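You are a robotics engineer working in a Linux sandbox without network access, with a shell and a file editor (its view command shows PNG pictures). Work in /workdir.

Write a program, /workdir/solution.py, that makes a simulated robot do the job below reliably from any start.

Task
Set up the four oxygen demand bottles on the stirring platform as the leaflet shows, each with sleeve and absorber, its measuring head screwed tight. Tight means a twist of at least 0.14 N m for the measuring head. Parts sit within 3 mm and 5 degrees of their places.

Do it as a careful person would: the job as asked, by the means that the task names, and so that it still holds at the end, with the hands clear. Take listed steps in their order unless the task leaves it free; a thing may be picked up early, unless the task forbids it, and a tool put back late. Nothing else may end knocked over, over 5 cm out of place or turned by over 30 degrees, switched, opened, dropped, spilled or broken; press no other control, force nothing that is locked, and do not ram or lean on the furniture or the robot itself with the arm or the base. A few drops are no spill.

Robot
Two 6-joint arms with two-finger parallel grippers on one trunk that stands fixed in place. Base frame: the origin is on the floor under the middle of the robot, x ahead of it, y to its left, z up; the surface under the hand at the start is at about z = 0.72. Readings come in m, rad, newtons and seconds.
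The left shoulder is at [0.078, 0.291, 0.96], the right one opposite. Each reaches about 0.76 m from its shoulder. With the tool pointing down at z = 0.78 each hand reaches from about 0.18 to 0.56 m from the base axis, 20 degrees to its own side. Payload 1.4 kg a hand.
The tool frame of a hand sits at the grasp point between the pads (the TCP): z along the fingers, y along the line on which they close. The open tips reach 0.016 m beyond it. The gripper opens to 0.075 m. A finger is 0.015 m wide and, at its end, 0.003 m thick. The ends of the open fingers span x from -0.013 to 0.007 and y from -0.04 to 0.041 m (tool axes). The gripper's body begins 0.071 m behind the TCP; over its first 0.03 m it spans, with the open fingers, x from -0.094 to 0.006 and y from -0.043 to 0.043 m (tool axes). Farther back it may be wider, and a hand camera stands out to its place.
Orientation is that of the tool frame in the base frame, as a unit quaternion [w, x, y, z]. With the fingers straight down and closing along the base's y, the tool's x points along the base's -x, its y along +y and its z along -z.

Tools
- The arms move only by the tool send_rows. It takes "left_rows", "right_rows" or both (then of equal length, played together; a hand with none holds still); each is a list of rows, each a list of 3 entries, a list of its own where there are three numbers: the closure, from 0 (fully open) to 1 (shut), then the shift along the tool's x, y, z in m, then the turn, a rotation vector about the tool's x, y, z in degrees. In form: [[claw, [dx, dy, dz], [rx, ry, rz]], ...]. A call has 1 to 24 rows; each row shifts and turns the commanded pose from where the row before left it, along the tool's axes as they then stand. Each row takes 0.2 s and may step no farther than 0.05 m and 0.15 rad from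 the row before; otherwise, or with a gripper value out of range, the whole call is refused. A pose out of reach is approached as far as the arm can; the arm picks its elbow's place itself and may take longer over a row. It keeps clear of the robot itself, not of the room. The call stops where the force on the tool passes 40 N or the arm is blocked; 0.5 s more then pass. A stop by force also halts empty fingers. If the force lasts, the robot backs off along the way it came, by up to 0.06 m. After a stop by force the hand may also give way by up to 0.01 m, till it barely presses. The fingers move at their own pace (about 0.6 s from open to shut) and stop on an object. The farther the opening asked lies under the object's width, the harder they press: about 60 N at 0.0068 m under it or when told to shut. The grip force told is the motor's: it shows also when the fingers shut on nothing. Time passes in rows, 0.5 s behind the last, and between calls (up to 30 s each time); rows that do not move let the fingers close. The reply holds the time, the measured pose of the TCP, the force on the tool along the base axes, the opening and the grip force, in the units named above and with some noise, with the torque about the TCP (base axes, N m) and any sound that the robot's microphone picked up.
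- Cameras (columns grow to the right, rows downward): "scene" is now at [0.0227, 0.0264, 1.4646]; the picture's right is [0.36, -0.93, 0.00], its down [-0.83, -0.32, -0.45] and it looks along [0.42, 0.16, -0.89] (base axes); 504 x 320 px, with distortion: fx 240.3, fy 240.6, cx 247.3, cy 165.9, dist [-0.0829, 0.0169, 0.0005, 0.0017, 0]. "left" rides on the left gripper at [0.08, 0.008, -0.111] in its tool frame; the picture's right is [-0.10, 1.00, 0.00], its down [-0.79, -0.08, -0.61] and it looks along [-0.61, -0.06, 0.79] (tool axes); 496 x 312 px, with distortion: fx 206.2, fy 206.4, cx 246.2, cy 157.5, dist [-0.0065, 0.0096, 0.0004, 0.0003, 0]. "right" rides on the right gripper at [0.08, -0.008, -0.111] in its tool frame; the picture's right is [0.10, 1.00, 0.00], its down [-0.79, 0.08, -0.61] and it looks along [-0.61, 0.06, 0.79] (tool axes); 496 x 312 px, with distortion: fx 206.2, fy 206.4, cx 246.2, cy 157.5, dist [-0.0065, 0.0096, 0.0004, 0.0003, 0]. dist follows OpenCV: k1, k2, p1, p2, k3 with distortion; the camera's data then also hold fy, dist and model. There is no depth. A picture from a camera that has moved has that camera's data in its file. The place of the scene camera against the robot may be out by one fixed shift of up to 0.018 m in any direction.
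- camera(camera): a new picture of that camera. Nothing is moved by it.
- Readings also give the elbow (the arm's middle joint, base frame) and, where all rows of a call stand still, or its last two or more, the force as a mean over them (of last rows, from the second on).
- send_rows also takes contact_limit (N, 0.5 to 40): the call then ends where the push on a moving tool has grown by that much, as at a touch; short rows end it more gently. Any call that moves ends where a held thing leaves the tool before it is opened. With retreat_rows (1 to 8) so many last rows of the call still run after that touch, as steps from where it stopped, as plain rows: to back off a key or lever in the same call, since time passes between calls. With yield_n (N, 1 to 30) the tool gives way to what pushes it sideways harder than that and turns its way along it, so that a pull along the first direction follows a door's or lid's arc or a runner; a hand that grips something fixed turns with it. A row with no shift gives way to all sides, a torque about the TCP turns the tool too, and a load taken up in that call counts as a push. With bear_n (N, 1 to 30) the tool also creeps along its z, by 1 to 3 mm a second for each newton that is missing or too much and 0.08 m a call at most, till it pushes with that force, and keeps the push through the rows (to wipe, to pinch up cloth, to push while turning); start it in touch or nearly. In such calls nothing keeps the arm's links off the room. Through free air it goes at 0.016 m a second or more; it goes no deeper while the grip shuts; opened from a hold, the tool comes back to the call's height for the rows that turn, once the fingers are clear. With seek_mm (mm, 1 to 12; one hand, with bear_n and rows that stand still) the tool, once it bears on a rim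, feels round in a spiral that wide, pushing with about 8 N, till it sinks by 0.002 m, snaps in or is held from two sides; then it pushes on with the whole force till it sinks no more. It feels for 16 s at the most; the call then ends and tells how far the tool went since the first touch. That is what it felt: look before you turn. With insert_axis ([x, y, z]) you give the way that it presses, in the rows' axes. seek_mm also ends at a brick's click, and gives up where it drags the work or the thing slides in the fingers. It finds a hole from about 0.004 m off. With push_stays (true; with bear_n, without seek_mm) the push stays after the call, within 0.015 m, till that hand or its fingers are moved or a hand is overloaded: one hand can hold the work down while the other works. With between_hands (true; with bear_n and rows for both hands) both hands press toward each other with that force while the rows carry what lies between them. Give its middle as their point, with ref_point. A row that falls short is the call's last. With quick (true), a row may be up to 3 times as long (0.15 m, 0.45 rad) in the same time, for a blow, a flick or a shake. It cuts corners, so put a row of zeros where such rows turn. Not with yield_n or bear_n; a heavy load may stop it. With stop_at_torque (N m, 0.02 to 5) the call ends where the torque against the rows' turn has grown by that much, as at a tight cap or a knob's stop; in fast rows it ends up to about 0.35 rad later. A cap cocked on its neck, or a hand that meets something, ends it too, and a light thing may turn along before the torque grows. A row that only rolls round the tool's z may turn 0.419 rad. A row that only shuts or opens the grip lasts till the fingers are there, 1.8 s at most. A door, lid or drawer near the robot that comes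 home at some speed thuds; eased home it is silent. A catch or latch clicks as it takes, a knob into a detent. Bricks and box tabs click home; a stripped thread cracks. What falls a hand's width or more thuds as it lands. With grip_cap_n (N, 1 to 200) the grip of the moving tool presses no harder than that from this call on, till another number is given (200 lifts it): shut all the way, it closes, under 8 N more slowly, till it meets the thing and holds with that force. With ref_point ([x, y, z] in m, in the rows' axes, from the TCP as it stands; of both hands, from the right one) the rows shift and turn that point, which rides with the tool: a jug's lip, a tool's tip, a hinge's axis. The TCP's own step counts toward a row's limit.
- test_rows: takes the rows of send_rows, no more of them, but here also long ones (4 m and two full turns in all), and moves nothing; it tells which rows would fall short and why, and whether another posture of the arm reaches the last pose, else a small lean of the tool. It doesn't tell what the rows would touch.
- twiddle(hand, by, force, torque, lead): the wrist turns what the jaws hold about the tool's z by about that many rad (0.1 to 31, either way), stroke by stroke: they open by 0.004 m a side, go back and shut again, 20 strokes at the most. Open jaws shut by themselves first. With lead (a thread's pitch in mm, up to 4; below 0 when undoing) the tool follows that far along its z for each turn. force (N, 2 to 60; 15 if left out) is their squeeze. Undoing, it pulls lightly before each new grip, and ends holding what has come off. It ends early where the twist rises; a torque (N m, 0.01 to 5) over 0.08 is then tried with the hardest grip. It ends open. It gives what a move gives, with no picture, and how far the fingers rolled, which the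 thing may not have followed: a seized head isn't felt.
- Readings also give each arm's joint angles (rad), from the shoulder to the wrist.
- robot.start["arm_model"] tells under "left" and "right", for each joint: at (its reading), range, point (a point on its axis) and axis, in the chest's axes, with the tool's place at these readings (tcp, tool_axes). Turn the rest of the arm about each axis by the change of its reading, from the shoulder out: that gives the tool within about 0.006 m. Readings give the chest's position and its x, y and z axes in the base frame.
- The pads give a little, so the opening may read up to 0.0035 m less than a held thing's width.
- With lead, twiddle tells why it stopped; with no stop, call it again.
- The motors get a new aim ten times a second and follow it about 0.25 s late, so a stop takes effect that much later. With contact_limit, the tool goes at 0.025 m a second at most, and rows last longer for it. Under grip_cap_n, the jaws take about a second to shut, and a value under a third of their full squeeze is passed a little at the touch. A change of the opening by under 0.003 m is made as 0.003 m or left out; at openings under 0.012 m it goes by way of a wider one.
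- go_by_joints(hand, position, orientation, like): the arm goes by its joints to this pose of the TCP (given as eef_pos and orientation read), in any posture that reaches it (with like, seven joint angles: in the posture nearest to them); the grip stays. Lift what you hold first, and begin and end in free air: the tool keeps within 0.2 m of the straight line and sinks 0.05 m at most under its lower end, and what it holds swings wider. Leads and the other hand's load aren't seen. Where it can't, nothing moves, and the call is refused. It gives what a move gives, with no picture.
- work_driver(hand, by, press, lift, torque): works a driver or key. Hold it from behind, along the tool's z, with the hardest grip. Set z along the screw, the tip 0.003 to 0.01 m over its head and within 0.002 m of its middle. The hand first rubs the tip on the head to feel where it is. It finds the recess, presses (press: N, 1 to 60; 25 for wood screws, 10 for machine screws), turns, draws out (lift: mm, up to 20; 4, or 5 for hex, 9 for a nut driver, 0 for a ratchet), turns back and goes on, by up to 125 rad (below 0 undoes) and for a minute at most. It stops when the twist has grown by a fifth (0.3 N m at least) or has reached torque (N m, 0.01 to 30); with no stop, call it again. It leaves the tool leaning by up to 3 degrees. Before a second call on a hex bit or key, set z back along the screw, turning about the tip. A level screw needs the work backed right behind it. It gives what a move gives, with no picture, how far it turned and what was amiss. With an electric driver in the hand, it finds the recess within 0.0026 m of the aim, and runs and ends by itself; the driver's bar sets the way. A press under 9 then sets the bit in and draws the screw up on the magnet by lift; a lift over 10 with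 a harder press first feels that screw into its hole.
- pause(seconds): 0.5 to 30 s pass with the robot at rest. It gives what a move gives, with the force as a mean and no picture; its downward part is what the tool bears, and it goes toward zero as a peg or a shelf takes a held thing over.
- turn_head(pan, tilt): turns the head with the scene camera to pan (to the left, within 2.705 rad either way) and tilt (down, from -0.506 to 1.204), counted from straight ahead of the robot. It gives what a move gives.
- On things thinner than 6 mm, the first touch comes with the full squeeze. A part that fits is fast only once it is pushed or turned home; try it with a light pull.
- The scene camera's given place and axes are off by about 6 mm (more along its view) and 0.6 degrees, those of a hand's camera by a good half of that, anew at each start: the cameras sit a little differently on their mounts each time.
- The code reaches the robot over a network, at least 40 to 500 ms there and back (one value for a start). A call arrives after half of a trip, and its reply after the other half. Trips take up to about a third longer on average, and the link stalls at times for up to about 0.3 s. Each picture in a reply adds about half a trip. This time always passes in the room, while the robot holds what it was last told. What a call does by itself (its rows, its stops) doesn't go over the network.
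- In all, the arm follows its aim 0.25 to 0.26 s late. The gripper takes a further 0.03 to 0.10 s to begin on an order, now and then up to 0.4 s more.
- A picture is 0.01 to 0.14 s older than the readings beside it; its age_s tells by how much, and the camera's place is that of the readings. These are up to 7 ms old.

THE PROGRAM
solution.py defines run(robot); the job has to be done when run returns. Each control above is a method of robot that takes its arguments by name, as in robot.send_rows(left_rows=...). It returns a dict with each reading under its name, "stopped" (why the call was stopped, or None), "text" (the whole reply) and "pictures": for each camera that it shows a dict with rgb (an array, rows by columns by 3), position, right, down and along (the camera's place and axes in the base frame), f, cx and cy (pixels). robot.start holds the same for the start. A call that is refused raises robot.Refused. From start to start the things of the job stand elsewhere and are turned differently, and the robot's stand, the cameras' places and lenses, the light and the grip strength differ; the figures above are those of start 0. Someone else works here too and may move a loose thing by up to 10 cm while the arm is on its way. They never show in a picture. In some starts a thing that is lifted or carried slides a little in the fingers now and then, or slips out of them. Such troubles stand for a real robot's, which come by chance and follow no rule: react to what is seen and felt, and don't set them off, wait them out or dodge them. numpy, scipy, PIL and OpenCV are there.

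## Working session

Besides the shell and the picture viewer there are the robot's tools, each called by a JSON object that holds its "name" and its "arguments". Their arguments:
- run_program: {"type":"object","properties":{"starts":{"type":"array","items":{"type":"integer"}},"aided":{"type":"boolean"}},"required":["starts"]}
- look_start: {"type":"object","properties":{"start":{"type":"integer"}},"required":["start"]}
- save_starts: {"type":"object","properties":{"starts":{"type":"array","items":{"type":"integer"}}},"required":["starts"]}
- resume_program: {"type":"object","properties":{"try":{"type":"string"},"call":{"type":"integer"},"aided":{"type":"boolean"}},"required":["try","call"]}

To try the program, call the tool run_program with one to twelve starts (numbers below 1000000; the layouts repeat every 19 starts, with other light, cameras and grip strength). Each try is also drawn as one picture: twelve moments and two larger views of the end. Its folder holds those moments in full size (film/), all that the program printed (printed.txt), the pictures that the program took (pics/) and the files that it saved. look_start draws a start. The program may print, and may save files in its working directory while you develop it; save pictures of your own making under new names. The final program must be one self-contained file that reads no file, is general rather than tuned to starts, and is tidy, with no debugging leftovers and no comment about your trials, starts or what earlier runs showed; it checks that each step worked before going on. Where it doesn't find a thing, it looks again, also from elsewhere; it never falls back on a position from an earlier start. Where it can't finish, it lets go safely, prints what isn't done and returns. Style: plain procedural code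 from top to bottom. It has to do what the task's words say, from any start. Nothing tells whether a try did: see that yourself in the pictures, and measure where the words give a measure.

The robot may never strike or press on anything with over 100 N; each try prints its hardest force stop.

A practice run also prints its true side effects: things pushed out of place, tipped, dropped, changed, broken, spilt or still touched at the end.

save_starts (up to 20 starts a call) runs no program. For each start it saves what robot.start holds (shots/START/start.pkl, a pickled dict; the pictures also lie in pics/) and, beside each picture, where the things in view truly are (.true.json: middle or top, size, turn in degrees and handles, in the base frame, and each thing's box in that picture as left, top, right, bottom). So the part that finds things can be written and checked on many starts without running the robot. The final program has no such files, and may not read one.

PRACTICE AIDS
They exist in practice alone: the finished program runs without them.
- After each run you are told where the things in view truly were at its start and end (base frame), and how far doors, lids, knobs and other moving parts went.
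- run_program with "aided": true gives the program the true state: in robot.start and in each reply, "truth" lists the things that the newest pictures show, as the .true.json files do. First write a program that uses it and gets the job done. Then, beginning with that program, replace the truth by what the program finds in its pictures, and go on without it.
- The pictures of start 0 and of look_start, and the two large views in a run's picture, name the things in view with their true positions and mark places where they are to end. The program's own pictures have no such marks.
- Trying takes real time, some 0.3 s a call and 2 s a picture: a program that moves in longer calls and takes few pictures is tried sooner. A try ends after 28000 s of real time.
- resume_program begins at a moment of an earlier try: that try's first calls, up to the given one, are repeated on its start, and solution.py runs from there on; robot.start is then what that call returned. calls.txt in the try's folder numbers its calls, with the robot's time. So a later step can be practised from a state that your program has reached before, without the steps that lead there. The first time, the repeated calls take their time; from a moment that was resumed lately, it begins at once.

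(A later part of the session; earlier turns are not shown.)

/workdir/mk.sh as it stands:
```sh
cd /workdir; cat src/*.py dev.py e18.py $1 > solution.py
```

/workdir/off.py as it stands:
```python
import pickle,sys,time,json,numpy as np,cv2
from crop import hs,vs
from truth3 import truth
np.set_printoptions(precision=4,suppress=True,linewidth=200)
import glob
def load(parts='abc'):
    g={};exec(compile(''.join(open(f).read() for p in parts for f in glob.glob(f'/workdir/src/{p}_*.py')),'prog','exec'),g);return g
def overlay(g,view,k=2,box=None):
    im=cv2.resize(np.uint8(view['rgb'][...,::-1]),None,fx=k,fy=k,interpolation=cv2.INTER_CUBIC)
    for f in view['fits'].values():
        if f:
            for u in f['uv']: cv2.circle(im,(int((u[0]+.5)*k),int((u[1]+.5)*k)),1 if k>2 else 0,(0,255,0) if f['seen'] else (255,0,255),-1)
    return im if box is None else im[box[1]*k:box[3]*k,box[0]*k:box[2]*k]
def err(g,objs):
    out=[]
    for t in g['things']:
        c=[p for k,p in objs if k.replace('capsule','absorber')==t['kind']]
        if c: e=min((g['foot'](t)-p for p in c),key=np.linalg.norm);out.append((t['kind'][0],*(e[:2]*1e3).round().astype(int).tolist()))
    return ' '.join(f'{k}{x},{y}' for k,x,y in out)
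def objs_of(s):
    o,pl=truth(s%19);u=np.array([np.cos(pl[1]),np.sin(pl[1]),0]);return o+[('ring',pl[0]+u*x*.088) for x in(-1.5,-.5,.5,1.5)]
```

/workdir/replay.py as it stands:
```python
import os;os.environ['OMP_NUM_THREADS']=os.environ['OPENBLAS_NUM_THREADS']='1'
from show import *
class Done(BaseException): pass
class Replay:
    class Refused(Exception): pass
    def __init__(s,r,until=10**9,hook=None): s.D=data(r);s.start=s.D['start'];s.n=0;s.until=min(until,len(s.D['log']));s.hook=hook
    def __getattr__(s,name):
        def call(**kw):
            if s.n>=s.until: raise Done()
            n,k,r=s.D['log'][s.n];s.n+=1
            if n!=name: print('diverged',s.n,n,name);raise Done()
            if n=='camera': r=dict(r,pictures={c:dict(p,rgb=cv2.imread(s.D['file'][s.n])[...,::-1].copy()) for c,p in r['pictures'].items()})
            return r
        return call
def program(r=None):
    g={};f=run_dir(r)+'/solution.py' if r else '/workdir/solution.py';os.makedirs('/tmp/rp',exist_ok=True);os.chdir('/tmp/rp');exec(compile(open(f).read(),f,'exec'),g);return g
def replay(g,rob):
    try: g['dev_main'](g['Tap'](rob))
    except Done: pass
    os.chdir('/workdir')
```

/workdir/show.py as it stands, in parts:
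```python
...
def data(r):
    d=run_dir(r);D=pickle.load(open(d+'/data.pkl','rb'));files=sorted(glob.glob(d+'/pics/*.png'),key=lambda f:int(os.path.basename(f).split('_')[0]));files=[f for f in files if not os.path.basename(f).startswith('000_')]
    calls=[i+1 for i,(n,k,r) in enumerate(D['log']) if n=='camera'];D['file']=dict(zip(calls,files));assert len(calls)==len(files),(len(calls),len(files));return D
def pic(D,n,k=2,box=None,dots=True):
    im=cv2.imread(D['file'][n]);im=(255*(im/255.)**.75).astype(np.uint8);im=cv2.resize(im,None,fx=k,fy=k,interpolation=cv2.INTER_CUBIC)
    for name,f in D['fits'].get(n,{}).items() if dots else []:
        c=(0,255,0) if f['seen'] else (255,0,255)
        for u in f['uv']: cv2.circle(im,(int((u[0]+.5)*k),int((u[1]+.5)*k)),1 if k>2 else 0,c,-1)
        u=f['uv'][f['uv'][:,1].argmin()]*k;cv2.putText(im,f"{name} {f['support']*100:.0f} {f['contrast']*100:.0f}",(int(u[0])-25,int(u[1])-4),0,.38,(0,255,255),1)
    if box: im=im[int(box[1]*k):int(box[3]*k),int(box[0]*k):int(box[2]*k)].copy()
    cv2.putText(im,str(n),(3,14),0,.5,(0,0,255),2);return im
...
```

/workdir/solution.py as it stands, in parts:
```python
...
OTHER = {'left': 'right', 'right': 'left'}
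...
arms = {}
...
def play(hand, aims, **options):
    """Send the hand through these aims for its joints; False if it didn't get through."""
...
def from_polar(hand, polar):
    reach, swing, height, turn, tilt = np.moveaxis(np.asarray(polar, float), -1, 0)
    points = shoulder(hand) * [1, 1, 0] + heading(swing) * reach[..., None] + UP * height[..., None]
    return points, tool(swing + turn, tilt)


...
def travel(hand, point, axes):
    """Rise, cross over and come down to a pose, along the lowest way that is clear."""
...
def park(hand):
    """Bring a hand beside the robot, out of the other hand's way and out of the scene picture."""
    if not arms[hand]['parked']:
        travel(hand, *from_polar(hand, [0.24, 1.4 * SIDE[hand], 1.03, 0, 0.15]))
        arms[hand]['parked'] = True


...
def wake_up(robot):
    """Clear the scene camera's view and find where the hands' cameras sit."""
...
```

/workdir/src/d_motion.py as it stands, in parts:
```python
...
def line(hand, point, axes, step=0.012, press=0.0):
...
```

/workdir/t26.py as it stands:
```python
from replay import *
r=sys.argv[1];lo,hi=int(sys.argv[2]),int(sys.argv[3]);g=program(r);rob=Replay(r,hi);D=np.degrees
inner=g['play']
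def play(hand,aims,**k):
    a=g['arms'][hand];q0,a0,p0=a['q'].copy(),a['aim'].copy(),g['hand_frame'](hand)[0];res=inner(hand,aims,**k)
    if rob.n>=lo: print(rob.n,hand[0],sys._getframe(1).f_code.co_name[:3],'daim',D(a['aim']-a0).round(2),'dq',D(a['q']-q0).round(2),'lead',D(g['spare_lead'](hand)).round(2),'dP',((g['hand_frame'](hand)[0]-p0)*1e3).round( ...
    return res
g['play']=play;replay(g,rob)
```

```bash
cd /workdir; sed -n 100,215p runs/022_start3/dev.txt | cut -c1-190
```

```text
#188 look left ok r1 r2 r3 h4 s8 s11 b12* b14 b15 a16 a17 a18! a19
#189 look right ok r0 r1 r2 r3 s11 b12* b13 b14 b15
#189 line_up True b12 err [-0.2, -1.8, 1.5] in hand [0.6, 0.1, -77.4] [0.1 0.8] open 0.0554 TRUE  dz 0.5 tilt 0
#193 look left ok r1 r2 r3 h4 s8 s11 b12* b14 b15 a16 a17 a18 a19
#194 look right ok r0 r1 r2 r3 s11 b12!* b13 b14 b15
#197 look left ok r1 r2 r3 h4 s8 s11 b12* b14 b15 a16 a17 a18 a19
#198 look right ok r0 r1 r2 r3 s11 b12!* b13 b14 b15
#204 look left ok r1 r2 r3 h4 s8 s11 B12!* b14 b15 a16 a17 a18 a19
#205 look right ok r0 r1 r2 r3 s11 B12* b13 b14 b15
#205 line_up False b12 err [-0.4, 0.5, -0.0] in hand [0.5, -5.3, -81.4] [-1.7  1.1] open 0.0554 TRUE  dz 4.0 tilt 1
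#208 look left ok r1 r2 r3 h4 s8 s11 b12* b14 b15 a16 a17 a18 a19
#209 look right ok r0 r1 r2 r3 s11 b12* b13 b14 b15
#214 look left ok r1 r2 r3 h4 s8 s11 b12!* b14 b15 a16 a17 a18 a19
#215 look right ok r0 r1 r2 r3 s11 b12!* b13 b14 b15
#215 line_up True b12 err [1.3, 0.9, 1.2] in hand [1.0, -1.6, -75.9] [-0.1 -0.6] open 0.0554 TRUE  dz -1.2 tilt 1
#218 look left ok r1 r2 r3 h4 s8 s11 b12!* b14 b15 a16 a17 a18 a19
#219 look right ok r0 r1 r2 r3 s11 b12* b13 b14 b15
#219 line_up True b12 err [0.7, 1.0, -0.8] in hand [0.5, -0.0, -77.4] [0.2 1.7] open 0.0554 TRUE  dz 0.7 tilt 0
#220 lower True 2.7
#221 lower True 1.1
#225 look left ok r1 r2 r3 h4 h5 s8 s11 b12 b14 b15 a16 a17 a18 a19
#226 look right ok r0 r1 r2 r3 b12 b13 b14 b15
#226 seated True b12 [0.5, -0.1, -0.5] [-0.2  0.4] TRUE 0.748 0
#226 CARRY b13 [0.4802 0.3348 0.72  ] r0 left [ 30.   5. -54.] 0.3
#231 look left ok r0 r1 s9 B12! b13
#235 look left ok r0 r1 s9 B12 b13
#237 close_in True left b13 [-0.0, 0.2, -0.8]
#239 take True b13 open 0.0546 35.7
#246 look left ok r0 r1 r2 r3 h4 s8 s11 b12 b13* b14 b15 a16 a17 a18 a19
#247 look right ok r0 r1 r3 s9 b12 B13* b15
#247 line_up True b13 err [0.4, -0.9, -0.1] in hand [1.0, -0.3, -76.5] [-0.   0.4] open 0.0546 TRUE  dz 1.3 tilt 0
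#250 look left ok r0 r1 r2 r3 h4 s8 s11 b12 b13* b14 b15 a16 a17 a18 a19
#251 look right ok r0 r1 r3 s9 b12 B13* b15
#259 look left ok r0 r1 r2 r3 h4 s8 s11 b12 b13* b14 b15 a16 a17 a18 a19
#260 look right ok r0 r1 r3 s9 b12 B13* b15
#260 line_up True b13 err [-0.1, -0.0, 1.1] in hand [1.1, -0.3, -76.8] [0.1 1.2] open 0.0546 TRUE  dz 1.2 tilt 1
#261 lower True 4.2
#262 lower True 3.3
#266 look left ok r0 r1 r2 r3 h4 h5 s8 s10 s11 b12 b13 b14 b15 a16 a17 a18 a19
#267 look right ok r0 r1 r3 s9 b12 b13 b15
#267 seated True b13 [-1.0, -0.3, -0.5] [-0.3  0.2] TRUE 0.748 0
#267 CARRY s10 [ 0.3013 -0.1011  0.7201] b14 right [25. 48. 26.] 0.1
#271 look right ok r0 r1 r2 r3 H7 s8 s10 s11 b12 b13 b14 a16 a17 a18 a19
#279 look right ok R0 r1 R2 r3 H7 s8 s10 s11 B12 b14 a16 a19
#286 close_in True right s10 [-0.0, -0.1, 1.2]
#288 take True s10 open 0.0126 6.3
#297 look right ok R0 r1 r3 h5 s10* b12 b13 b14 b15
#298 look left ok h4 h5 s10* b14 b15 a16 a17 a19
#298 line_up True s10 err [0.9, 1.6, -1.2] in hand [2.1, 0.5, -57.8] [0.  0.7] open 0.0125 TRUE [0.0, 1.0] dz 0.5 tilt 1
#303 look right ok r0 r1 r2 r3 h5 S10* b12 b13 b14 b15
#304 look left ok r2 h4 h5 s10* b14 b15 a16 a17 a19
#304 line_up True s10 err [0.2, 0.6, -1.4] in hand [2.3, 0.5, -57.8] [0.  0.4] open 0.0125 TRUE [-1.0, 0.0] dz 0.6 tilt 2
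#305 lower True 3.8
#306 lower True 1.8
#310 look right ok r0 r1 r2 r3 h5 s10 b12 b13 b14 b15
#311 look left ok r2 h4 h5 s10 b14 b15 a16 a17 a19
#311 seated True s10 [0.9, 0.2, 0.5] [ 0.3 -0.4] TRUE 0.839 0
#311 CARRY s9 [0.5496 0.4603 0.7203] b15 left [ 35.  18. -32.] 0.1
#317 look left ok s9
#321 look left ok s9
#327 close_in True left s9 [0.8, 0.0, 0.5]
#329 take True s9 open 0.0127 4.6
#337 look left ok r2 h4 h5 h6 h7 s9* s10 b12 b14 b15
#338 look right ok r0 r1 r2 r3 s8 s9* s10 s11 b12 b13 b14 b15
#338 line_up True s9 err [-0.9, 0.4, -1.1] in hand [2.4, 0.4, -57.3] [-0.8 -0. ] open 0.0127 TRUE [-2.0, -1.0] dz 0.3 tilt 1
#344 look left ok r2 h4 h5 h6 h7 S9* s10 b12 b14 b15
#345 look right ok r0 r1 r2 r3 s8 s9* s10 s11 b12 b13 b14 b15
#345 line_up True s9 err [0.1, 1.1, -2.0] in hand [2.5, 0.4, -57.2] [-0.8 -0.1] open 0.0127 TRUE [-1.0, 0.0] dz 1.2 tilt 1
#346 lower True 2.5
#348 lower True 3.9
#352 look left ok r2 h4 h5 h6 h7 s9 s10 b12 b14 b15
#353 look right ok r0 r1 r2 r3 s8 s9 s10 s11 b12 b13 b14 b15
#353 seated True s9 [-0.9, 0.5, 1.3] [-0.8 -0.1] TRUE 0.839 0
#353 CARRY s11 [0.4262 0.0116 0.7199] b12 left [ 30. -22. -23.] 0.1
#359 look left ok r0 r1 r2 r3 h4 h6 H7 s8 s11 b12 b13 b14 b15 a16 a17 a18 a19
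#369 look left ok r0 r1 r2 r3 h4 h6 h7 s8 s11 B12! b13 b14 b15 a16 a17 a18 a19
#372 close_in True left s11 [0.4, -0.2, 0.3]
#375 take False s11 open 0.052 0.0
#375 RECOVER s11
#379 look scene ok r0! r1 r2 r3 h4 h5 h6 h7 s8 s9 s10 s11 b12 b13 b14 b15 a16 a17 a18 a19
#379 CARRY s8 [0.3665 0.0167 0.7199] b12 left [ 30. -27. -23.] 0.1
#383 look left ok r0 r1 r2 r3 h4 H5 s8 s11 b12 B13 b14 b15 a16 a17 a19
#386 look left ok R0 r1 r2 r3 h4 H5 s8 s11 b12 B13 b14 b15 a16 a17 a19
#389 close_in True left s8 [-0.2, -0.6, -0.8]
#392 take False s8 open 0.0518 0.1
#392 RECOVER s8
#396 look scene ok r0 r1 r2 r3 h4 h5 h6 h7 s8 s9 s10 s11 b12 b13 b14 b15 a16 a17 a18 a19
#396 CARRY s11 [0.4259 0.0119 0.7199] b12 left [ 30. -22. -23.] 0.1
#400 look left ok r0 r1 r2 r3 h4 h6 H7 s8 s11 b12 b13 b14 b15 a16 a17 a18 a19
#404 look left ok r0 r1 r2 r3 h4 h6 H7 s8 s11 B12! b13 b14 b15 a16 a17 a18
#406 close_in True left s11 [0.3, -0.2, -0.9]
#408 take True s11 open 0.0127 4.4
#418 look left ok r2 r3 h5 h6 h7 s9 s10 S11!* b12 b13 b14 b15
#419 look right ok r0 s9 s11* b12 b13 b15
#419 line_up True s11 err [-0.6, -1.7, -0.9] in hand [2.7, -0.0, -55.5] [-0.3  1.6] open 0.0126 TRUE [-1.0, 0.0] dz -0.1 tilt 2
#422 look left ok r2 r3 h5 h6 h7 s9 s10 S11* b12 b13 b14 b15
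#423 look right ok r0 s9 s11* B12 b13 b15
#423 line_up True s11 err [-0.3, -0.0, -0.1] in hand [2.5, -0.1, -55.4] [-0.4  1.6] open 0.0126 TRUE [-1.0, 2.0] dz 0.1 tilt 1
#424 lower True 1.2
#425 lower True 3.8
#429 look left ok r2 r3 h5 h6 h7 s9 s10 s11 b12 b13 b14 b15
#430 look right ok r0 s9 s11 B12 b13 b15
#430 seated True s11 [1.2, 0.1, 0.5] [-0.4  0.1] TRUE 0.839 0
#430 CARRY s8 [0.3662 0.0168 0.72  ] b13 left [ 30. -43. -14.] 0.1
#436 look left ok r1 r2 r3 H4 H5 H6 H7 s8 s11 b12 b14 b15 A16 a18 a19
#440 look left ok r1 r2 r3 H4 H5! H6 h7 s8 s11 B12! b14 b15 a18 a19
#441 close_in True left s8 [0.1, 0.0, -0.9]
#444 take False s8 open 0.0518 0.0
#444 RECOVER s8
#448 look scene ok r0 r1 r2 r3 h4 h5 h6 h7 s8 s9 s10 s11 b12 b13 b14 b15 a16 a17 a18 a19
#448 CARRY s8 [0.366  0.0167 0.7201] b13 left [ 30. -43. -14.] 0.1
#452 look left ok r1 r2 r3 h4 H5 H6 H7 s8 s11 b12 b14 b15 A16 a18 a19
#456 look left ok r1 r2 r3 H4 H5 H6 H7 s8 s11 B12! b14 b15 a18 a19
#466 close_in True left s8 [-0.1, -1.1, -0.9]
#468 take True s8 open 0.0122 5.5
#472 RECOVER s8
```

```bash
cd /workdir; sed -n 216,260p runs/022_start3/dev.txt | cut -c1-190; python3 - <<'E'
import pickle
D=pickle.load(open('runs/022_start3/data.pkl','rb'))
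for i,(n,k,r) in enumerate(D['log']):
    if 285<=i+1<=292 or 370<=i+1<=376 or 387<=i+1<=393 or 440<=i+1<=445 or 465<=i+1<=474:
        print(i+1,n,k,round(r['time_s'],1),r['left_opening'],r['left_grasp_force'],r['right_opening'],r['right_grasp_force'],r['stopped'])
print(D['log'][286][2]['text'])
E
```

```text
#477 look scene ok r0 r1 r2 r3 h4 h5 h6 h7 s9 s10 s11 b12 b13 b14 b15 a16 a17 a18 a19
#477 new s20 [0.65  0.225 0.72 ]
#477 CARRY s20 [0.64  0.225 0.72 ] b13 left [ 30. -15. -14.] 0.1
#481 look left ok r0 h5 S20
#482 look left ok r0 h5 S20
#482 close_in False left s20 [2.2, 0.1, 36.3]
#482 take False s20 open 0.0528 0.1
#482 RECOVER s20
#486 look scene ok r0 r1 r2 r3 h4 h5 h6 h7 s9 s10 s11 b12 b13 b14 b15 a16 a17 a18 a19
#486 new s21 [0.65  0.225 0.72 ]
#486 CARRY s21 [0.64  0.225 0.72 ] b13 left [ 30. -15. -14.] 0.1
#490 look left ok r0 h5 S21
#491 look left ok r0 h5 S21
#491 close_in False left s21 [0.4, 0.2, 38.8]
#491 take False s21 open 0.0538 0.1
#491 RECOVER s21
#495 look scene ok r0 r1 r2 r3 h4 h5 h6 h7 s9 s10 s11 b12 b13 b14 b15 a16 a17 a18 a19
#495 new s22 [0.65  0.225 0.72 ]
#495 CARRY s22 [0.64  0.225 0.72 ] b13 left [ 30. -15. -14.] 0.1
#499 look left ok r0 h5 S22
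#500 look left ok r0 h5 S22
#500 close_in False left s22 [-0.4, -2.6, 38.6]
#500 take False s22 open 0.0538 0.2
#500 RECOVER s22
#504 look scene ok r0 r1 r2 r3 h4 h5 h6 h7 s9 s10 s11 b12 b13 b14 b15 a16 a17 a18 a19
#504 new s23 [0.65  0.225 0.72 ]
#504 CARRY s23 [0.64  0.225 0.72 ] b13 left [ 30. -15. -14.] 0.1
#508 look left ok r0 h5 B13! S23
#509 look left ok r0 h5 B13! S23
#509 close_in False left s23 [-3.4, -1.5, 36.1]
#509 take False s23 open 0.0539 0.1
#509 RECOVER s23
#513 look scene ok r0 r1 r2 r3 h4 h5 h6 h7 s9 s10 s11 b12 b13 b14 b15 a16 a17 a18 a19
#513 new s24 [0.65  0.225 0.72 ]
#513 CARRY s24 [0.64  0.225 0.72 ] b13 left [ 30. -15. -14.] 0.1
#517 look left ok r0 h5 S24
#518 look left ok r0 h5 S24
#518 close_in False left s24 [2.0, -0.3, 38.1]
#518 take False s24 open 0.0539 0.0
#518 RECOVER s24
#522 look scene ok r0 r1 r2 r3 h4 h5 h6 h7 s9 s10 s11 b12 b13 b14 b15 a16 a17 a18 a19
#522 new s25 [0.65  0.225 0.72 ]
#523 look scene ok r0 r1 r2 r3 h4 h5 h6 h7 s9 s10 s11 b12 b13 b14 b15 a16 a17 a18 a19 s25
285 send_rows {} 395.2 0.0746 0.0 0.053 0.1 None
286 send_rows {} 396.2 0.0746 0.0 0.053 0.0 None
287 send_rows {} 399.3 0.0746 0.1 0.0125 6.0 None
288 send_rows {} 401.4 0.0746 0.0 0.0126 6.3 None
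289 send_rows {} 406.9 0.0746 0.1 0.0125 6.2 None
290 send_rows {} 407.8 0.0746 0.0 0.0126 5.5 None
291 send_rows {} 408.8 0.0746 0.0 0.0125 5.6 None
292 send_rows {} 414.3 0.0746 0.0 0.0125 6.0 None
370 send_rows {} 533.0 0.0523 0.1 0.0746 0.0 None
371 send_rows {} 534.1 0.0523 0.0 0.0746 0.0 None
372 send_rows {} 535.2 0.0523 0.0 0.0746 0.0 None
373 send_rows {} 538.7 0.012 6.7 0.0746 0.0 None
374 send_rows {} 539.8 0.052 0.0 0.0746 0.1 None
375 send_rows {} 541.3 0.052 0.0 0.0746 0.0 None
376 send_rows {} 542.3 0.075 0.0 0.0746 0.1 None
387 send_rows {} 567.1 0.051 0.0 0.0746 0.1 None
388 send_rows {} 568.3 0.051 0.1 0.0746 0.1 None
389 send_rows {} 569.4 0.051 0.1 0.0746 0.0 None
390 send_rows {} 573.8 0.0119 6.0 0.0746 0.1 None
391 send_rows {} 575.0 0.0518 0.0 0.0746 0.1 None
392 send_rows {} 576.5 0.0518 0.1 0.0746 0.0 None
393 send_rows {} 577.6 0.0749 0.0 0.0746 0.0 NoneTraceback (most recent call last):
  File "<stdin>", line 5, in <module>
KeyError: 'time_s'
```

View /workdir/runs/022_start3/film.png

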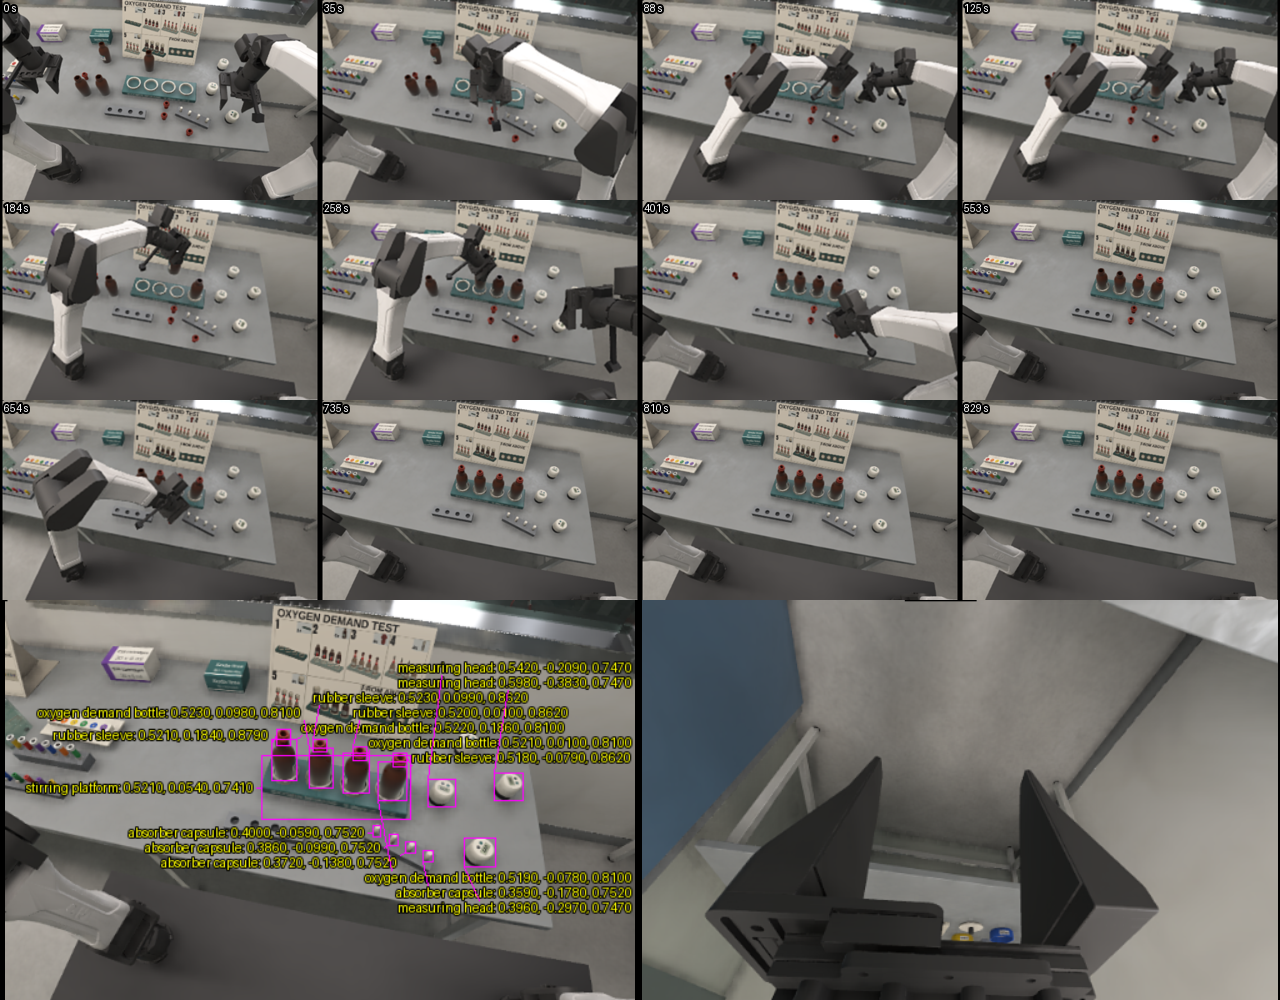

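```bash
cd /workdir; python3 t26.py 022 268 306 2>&1 | cut -c1-200 | sed 's/  */ /g'
```

```text
268 l fol daim [-90.5 -38.59 16.69 37.11 21.27 39.16] dq [-90.53 -38.99 16.15 37.33 20.96 38.78] lead [-0.14 -0.31 0.23 -0.33 0.23 0.18] dP [-423.1 347. 132.4]
269 r set daim [0. 0. 0. 0. 0. 0.] dq [ 0.01 0.03 -0.05 0.04 -0. 0. ] lead [ 0.32 0.11 0.17 -0.34 0.19 0.27] dP [0. 0.1 0. ]
270 r fol daim [ -8.19 -21.37 38.39 3.73 -4.05 -8.54] dq [ -7.93 -20.2 37.82 3.09 -3.48 -8.08] lead [ 0.06 -1.06 0.73 0.3 -0.38 -0.18] dP [-118.4 -179.8 -64.8]
272 r set daim [ 0. 0. 0. 0.73 -0.5 0. ] dq [-0.09 -0.48 0.68 0.55 -0.53 -0.34] lead [ 0.15 -0.58 0.05 0.47 -0.35 0.16] dP [-5.1 -3.1 -1. ]
273 r set daim [ 0. 0. 0. -0.72 -0.3 0. ] dq [ 0.15 -0.08 -0.03 -0.34 -0.48 -0.05] lead [ 0.01 -0.5 0.08 0.08 -0.18 0.21] dP [0.2 2.7 0.9]
274 r fol daim [ 0.35 8.07 2.6 -9.67 1.1 0.39] dq [ 0.13 7.02 2.35 -9.08 0.2 0.45] lead [ 0.23 0.54 0.33 -0.5 0.73 0.14] dP [ -0.8 -0.2 -35.9]
275 r set daim [ 0. 0. 0. -0.2 0.36 0. ] dq [-0.05 0.28 0.22 -0.51 0.4 0. ] lead [ 0.28 0.26 0.12 -0.2 0.7 0.14] dP [ 0.5 -1.4 -1.7]
276 r set daim [ 0. 0. 0. -0.3 0. 0. ] dq [ 0.04 0.25 0.01 -0.65 0.3 -0. ] lead [0.23 0.01 0.1 0.15 0.4 0.15] dP [ 1.8 0.6 -0.7]
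277 r set daim [ 0. -0.89 -0.44 0.69 -0.44 -0.34] dq [-0.16 -0.17 -0.17 1.12 -0.06 -0.29] lead [ 0.4 -0.71 -0.17 -0.28 0.02 0.09] dP [-1.5 -2.4 0.4]
278 r set daim [ 0. 0. 0. -0.48 -0.65 0. ] dq [ 0.1 0.03 -0.03 -0.66 -0.39 -0.12] lead [ 0.3 -0.74 -0.14 -0.1 -0.23 0.21] dP [1.3 3. 0.6]
280 r set daim [ 0.19 -0.34 0. 0.53 0.49 0.29] dq [ 0.05 -0.51 0.03 0.15 0.03 0.01] lead [ 0.43 -0.57 -0.17 0.28 0.23 0.49] dP [0.5 0.7 2.4]
281 r set daim [ 0. 0. 0. 0.26 -0.51 0. ] dq [ 0.12 -0.12 0.02 0.15 -0.03 0.11] lead [ 0.31 -0.45 -0.18 0.39 -0.25 0.38] dP [-0.9 0.4 0.4]
282 r set daim [0. 0. 0. 0.19 0. 0. ] dq [0. 0. 0. 0. 0. 0.] lead [ 0.31 -0.45 -0.18 0.57 -0.25 0.38] dP [0. 0. 0.]
283 r set daim [0. 0. 0. 0.19 0. 0. ] dq [-0.05 -0.01 0.01 0.01 -0.03 0.01] lead [ 0.36 -0.44 -0.2 0.75 -0.22 0.37] dP [ 0. -0.2 -0. ]
284 r set daim [0. 0. 0. 0.16 0. 0. ] dq [ 0.08 -0.04 -0. 0.93 0.02 0.23] lead [ 0.28 -0.4 -0.19 -0.02 -0.23 0.15] dP [-3.3 -1.8 -0.8]
285 r set daim [ 0. 0. 0. -0.7 0.48 0. ] dq [ 0. -0.03 0.03 -0.48 -0. -0.11] lead [ 0.28 -0.37 -0.23 -0.23 0.25 0.26] dP [1.5 1.1 0.5]
286 r set daim [ 0. 0. 0. -0.19 0.14 0. ] dq [-0.11 0.06 -0.19 0.08 -0. -0. ] lead [ 0.39 -0.43 -0.04 -0.5 0.4 0.26] dP [1.1 0.1 0.3]
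287 r set daim [0. 0. 0. 0. 0. 0.] dq [ 0.17 -0.02 -0.04 -0.59 0.49 0.16] lead [ 0.23 -0.41 -0. 0.09 -0.09 0.1 ] dP [2.4 1.4 0.8]
288 r fol daim [ 0. -8.6 -3.74 11.74 0.09 0. ] dq [-0.15 -8.56 -3.4 11.64 -0.1 -0.16] lead [ 0.38 -0.45 -0.34 0.19 0.1 0.26] dP [ 0.9 0.1 45.4]
290 r fol daim [-12.79 35.59 -82.14 47.52 3.96 8.41] dq [-12.59 34.41 -81.72 47.36 3.81 8.47] lead [ 0.17 0.72 -0.76 0.35 0.25 0.2 ] dP [217.3 23.3 125. ]
291 l set daim [0. 0. 0. 0. 0. 0.] dq [0. 0. 0. 0. 0. 0.] lead [-0.1 -0.3 0.55 -0.36 0.17 0.17] dP [0. 0. 0.]
293 l fol daim [105.83 35.82 -1.64 -71.37 -38.41 -30.31] dq [106. 34.76 -0.09 -71.91 -37.42 -29.39] lead [-0.28 0.75 -1. 0.19 -0.82 -0.75] dP [ 388.5 -528. -117.5]
294 r set daim [ 0. -1. 1.93 -1.7 0. -0.37] dq [-0.05 -0.1 0.96 -1.17 0.13 -0.18] lead [ 0.23 -0.19 0.25 -0.17 0.12 0.01] dP [ 1.7 -0.3 -3.1]
295 r set daim [ 0.15 0. 0.74 -0.59 -0.27 0.25] dq [ 0.15 0.02 0.22 -0.3 0.09 0.06] lead [ 0.23 -0.21 0.78 -0.46 -0.24 0.19] dP [-0.1 1.2 -1. ]
296 r set daim [ 0. 0. 0.55 -0.2 -0.17 0. ] dq [-0.01 -0.03 0.57 -0.34 -0.4 -0. ] lead [ 0.24 -0.18 0.76 -0.33 -0.01 0.19] dP [-1.1 0.7 -2.5]
299 r set daim [ 0. -1.54 3.5 -2.72 0. -0.41] dq [-0. -0.67 3.41 -2.38 0. -0.29] lead [ 0.24 -1.06 0.84 -0.66 -0.01 0.06] dP [ -2.6 -1.5 -10.1]
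300 r set daim [ 0. -0.7 0.78 -0.83 0. 0.25] dq [ 0.01 -0.63 1. -0.98 -0. 0.12] lead [ 0.23 -1.13 0.62 -0.51 -0.01 0.19] dP [0.3 0.4 1. ]
301 r set daim [ 0. -0.19 0. -0.06 0. 0. ] dq [-0.03 -0.18 0.07 -0.01 0.01 -0. ] lead [ 0.25 -1.14 0.55 -0.56 -0.01 0.2 ] dP [-0. -0.3 1.1]
302 r set daim [ 0. 0. 0. -0.13 0.32 0. ] dq [ 0.06 -0.5 0.89 -0.92 0.19 -0. ] lead [ 0.19 -0.64 -0.34 0.23 0.11 0.2 ] dP [0.4 0.2 0.5]
305 r fol daim [-0. 0.06 3.2 -3.04 -0. -0. ] dq [-0.07 -0.04 1.94 -2.16 -0.02 0. ] lead [ 0.26 -0.54 0.91 -0.66 0.13 0.2 ] dP [ 1.1 -0.1 -7.8]
306 r fol daim [-0.06 1.52 5.2 -5.95 0. 0. ] dq [-0.17 0.37 5.86 -6.33 -0. 0. ] lead [ 0.37 0.6 0.26 -0.27 0.13 0.2 ] dP [ 0.6 -1.3 -28. ]
```

```bash
cd /workdir; cat > e19.py <<'E'


def dev_main(robot):
    wake_up(robot)
    R = np.radians
    rng = np.random.default_rng(1)
    out = {}
    for hand, polar in (('left', (0.42, -0.3, 0.98, 0, 0.5)), ('right', (0.3, 0.2, 0.98, 0.3, 0.3))):
        park(OTHER[hand])
        travel(hand, *from_polar(hand, polar))
        arm = arms[hand]
        home = arm['aim'].copy()
        rec = lambda key: out.setdefault((hand, key), []).append(np.degrees([arm['aim'] - home, arm['q'] - home]))
        for j in range(6):
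            for k in list(range(1, 13)) + list(range(11, -7, -1)) + list(range(-5, 1)):
                play(hand, [home + np.eye(6)[j] * R(0.15) * k])
                rec(('stair', j))
        for trial in range(14):
            target = home + R(rng.uniform(-0.5, 0.5, 6))
            play(hand, [target + R(a) * np.array([0.7, 1.3, 1.1, 1, 1, 1]) * np.array([1, 1, -1, 1, 1, 1]) for a in (1.2, -1.0, 0.8, -0.6, 0.4, -0.2, 0, 0)])
            rec('dither')
        for trial in range(14):
            target = home + R(rng.uniform(-0.5, 0.5, 6))
            back = R([1.0, -2.0, -2.0, 2.0, 1.5, 1.5])
            play(hand, [target + back * a for a in (1, 1, 0.5, 0)])
            rec('again')
            play(hand, [target] * 3)
            rec('again+')
        for trial in range(14):
            target = home + R(rng.uniform(-0.5, 0.5, 6))
            back = R([1.0, -2.0, -2.0, 2.0, 1.5, 1.5])
            play(hand, [target + back * a for a in (1, 1, 0.8, 0.6, 0.4, 0.2, 0)])
            rec('slow')
            play(hand, [target] * 3)
            rec('slow+')
    pickle.dump(out, open('out.pkl', 'wb'))
E
sh mk.sh e19.py; python3 -c "import ast;ast.parse(open('solution.py').read())"
```

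```text
(no output)
```

{"name": "run_program", "arguments": {"starts": [3]}}

```text
start 3: the program ran to its end; ended at 636 s after 580 calls; force stops 0; side effects: none; picture: runs/023_start3/film.png
truly, at the start (base frame, m): stirring platform middle [0.521, 0.054, 0.741], turned -91.0 degrees; oxygen demand bottle middle [0.694, 0.385, 0.782], turned -129.0 degrees; rubber sleeve middle [0.363, 0.016, 0.743], turned -117.0 degrees; absorber capsule middle [0.4, -0.059, 0.752], turned -109.0 degrees; oxygen demand bottle middle [0.476, 0.333, 0.782], turned 84.0 degrees; rubber sleeve middle [0.545, 0.458, 0.743], turned -144.0 degrees; absorber capsule middle [0.386, -0.099, 0.752], turned -109.0 degrees; oxygen demand bottle middle [0.46, 0.432, 0.782], turned 119.0 degrees; rubber sleeve middle [0.422, 0.01, 0.743], turned 90.0 degrees; absorber capsule middle [0.372, -0.138, 0.752], turned -109.0 degrees; oxygen demand bottle middle [0.66, 0.127, 0.782], turned 75.0 degrees; rubber sleeve middle [0.298, -0.102, 0.743], turned 77.0 degrees; absorber capsule middle [0.359, -0.178, 0.752], turned -109.0 degrees; measuring head middle [0.396, -0.297, 0.747], turned 153.0 degrees; measuring head middle [0.542, -0.209, 0.747], turned 75.0 degrees; measuring head middle [0.716, -0.278, 0.747], turned 68.0 degrees
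truly, at the end (base frame, m): stirring platform middle [0.521, 0.054, 0.741], turned -91.0 degrees; oxygen demand bottle middle [0.694, 0.385, 0.782], turned -129.0 degrees; rubber sleeve middle [0.363, 0.016, 0.743], turned -117.0 degrees; absorber capsule middle [0.4, -0.059, 0.752], turned -109.0 degrees; oxygen demand bottle middle [0.476, 0.333, 0.782], turned 84.0 degrees; rubber sleeve middle [0.545, 0.458, 0.743], turned -144.0 degrees; absorber capsule middle [0.386, -0.099, 0.752], turned -109.0 degrees; oxygen demand bottle middle [0.46, 0.432, 0.782], turned 119.0 degrees; rubber sleeve middle [0.422, 0.01, 0.743], turned 90.0 degrees; absorber capsule middle [0.372, -0.138, 0.752], turned -109.0 degrees; oxygen demand bottle middle [0.66, 0.127, 0.782], turned 75.0 degrees; rubber sleeve middle [0.298, -0.102, 0.743], turned 77.0 degrees; absorber capsule middle [0.359, -0.178, 0.752], turned -109.0 degrees; measuring head middle [0.396, -0.297, 0.747], turned 153.0 degrees; measuring head middle [0.598, -0.383, 0.747], turned 13.0 degrees; measuring head middle [0.542, -0.209, 0.747], turned 75.0 degrees
calls 580 cpu 2
```

```bash
cd /workdir; cat > t27.py <<'E'
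import pickle,numpy as np,cv2
np.set_printoptions(precision=2,suppress=True,linewidth=200)
o=pickle.load(open('runs/023_start3/out.pkl','rb'))
im=np.full((2*230,6*200,3),255,np.uint8)
for r,h in enumerate(('left','right')):
    for k in ('dither','again','again+','slow','slow+'):
        a=np.array(o[h,k]);l=a[:,0]-a[:,1];print(h,k,'mean',l.mean(0),'sd',l.std(0))
    for j in range(6):
        a=np.array(o[h,('stair',j)])[:,:,j];p=np.int32(np.stack([j*200+70+a[:,0]*60,r*230+140-a[:,1]*60],1))
        cv2.line(im,(j*200+10,r*230+200),(j*200+190,r*230+20),(200,200,200),1)
        cv2.polylines(im,[p],False,(255,0,0),1)
        for i,q in enumerate(p): cv2.circle(im,tuple(map(int,q)),2,(0,0,255) if 12<=i<30 else (0,140,0),-1)
cv2.imwrite('v/x.png',im)
E
python3 t27.py
```

```text
left dither mean [-0.08 -0.23 -0.07  0.05  0.    0.05] sd [0.05 0.19 0.2  0.17 0.1  0.06]
left again mean [-0.33  0.55  0.35 -0.22 -0.21 -0.33] sd [0.16 0.22 0.34 0.29 0.19 0.14]
left again+ mean [-0.3   0.52  0.34 -0.23 -0.22 -0.33] sd [0.18 0.21 0.35 0.29 0.17 0.14]
left slow mean [-0.32  0.44  0.24 -0.1  -0.32 -0.4 ] sd [0.11 0.16 0.24 0.19 0.19 0.14]
left slow+ mean [-0.3   0.42  0.23 -0.1  -0.32 -0.4 ] sd [0.12 0.14 0.24 0.2  0.19 0.13]
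right dither mean [ 0.03 -0.09 -0.15  0.13  0.04  0.09] sd [0.1  0.11 0.12 0.14 0.11 0.12]
right again mean [-0.2   0.37  0.3  -0.08 -0.34 -0.24] sd [0.12 0.22 0.32 0.21 0.1  0.13]
right again+ mean [-0.14  0.38  0.26 -0.08 -0.3  -0.22] sd [0.11 0.24 0.32 0.2  0.09 0.15]
right slow mean [-0.23  0.26  0.1   0.08 -0.36 -0.33] sd [0.13 0.18 0.22 0.12 0.09 0.14]
right slow+ mean [-0.22  0.24  0.1   0.09 -0.34 -0.33] sd [0.12 0.16 0.22 0.12 0.07 0.13]
```

View /workdir/v/x.png

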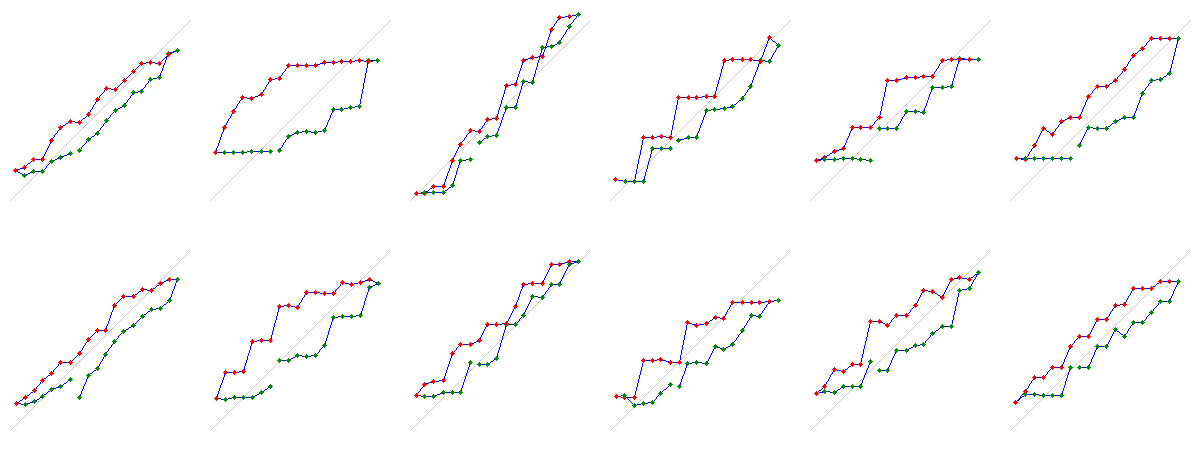

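```bash
cd /workdir; python3 - <<'E'
from show import *
D=data('022')
ims=[]
for n,t in ((297,'s10'),(298,'s10'),(337,'s9'),(338,'s9'),(418,'s11'),(419,'s11')):
    c=D['fits'][n][t]['uv'].mean(0);k=4 if n in(297,337,418) else 5;w=150/k
    ims.append([pic(D,n,k,(c[0]-w*.7,c[1]-w,c[0]+w*.7,c[1]+w),d)[:298,:208] for d in (False,True)])
cv2.imwrite('v/x.png',vs([hs([i[0] for i in ims]),hs([i[1] for i in ims])]))
E
```

```text
(no output)
```

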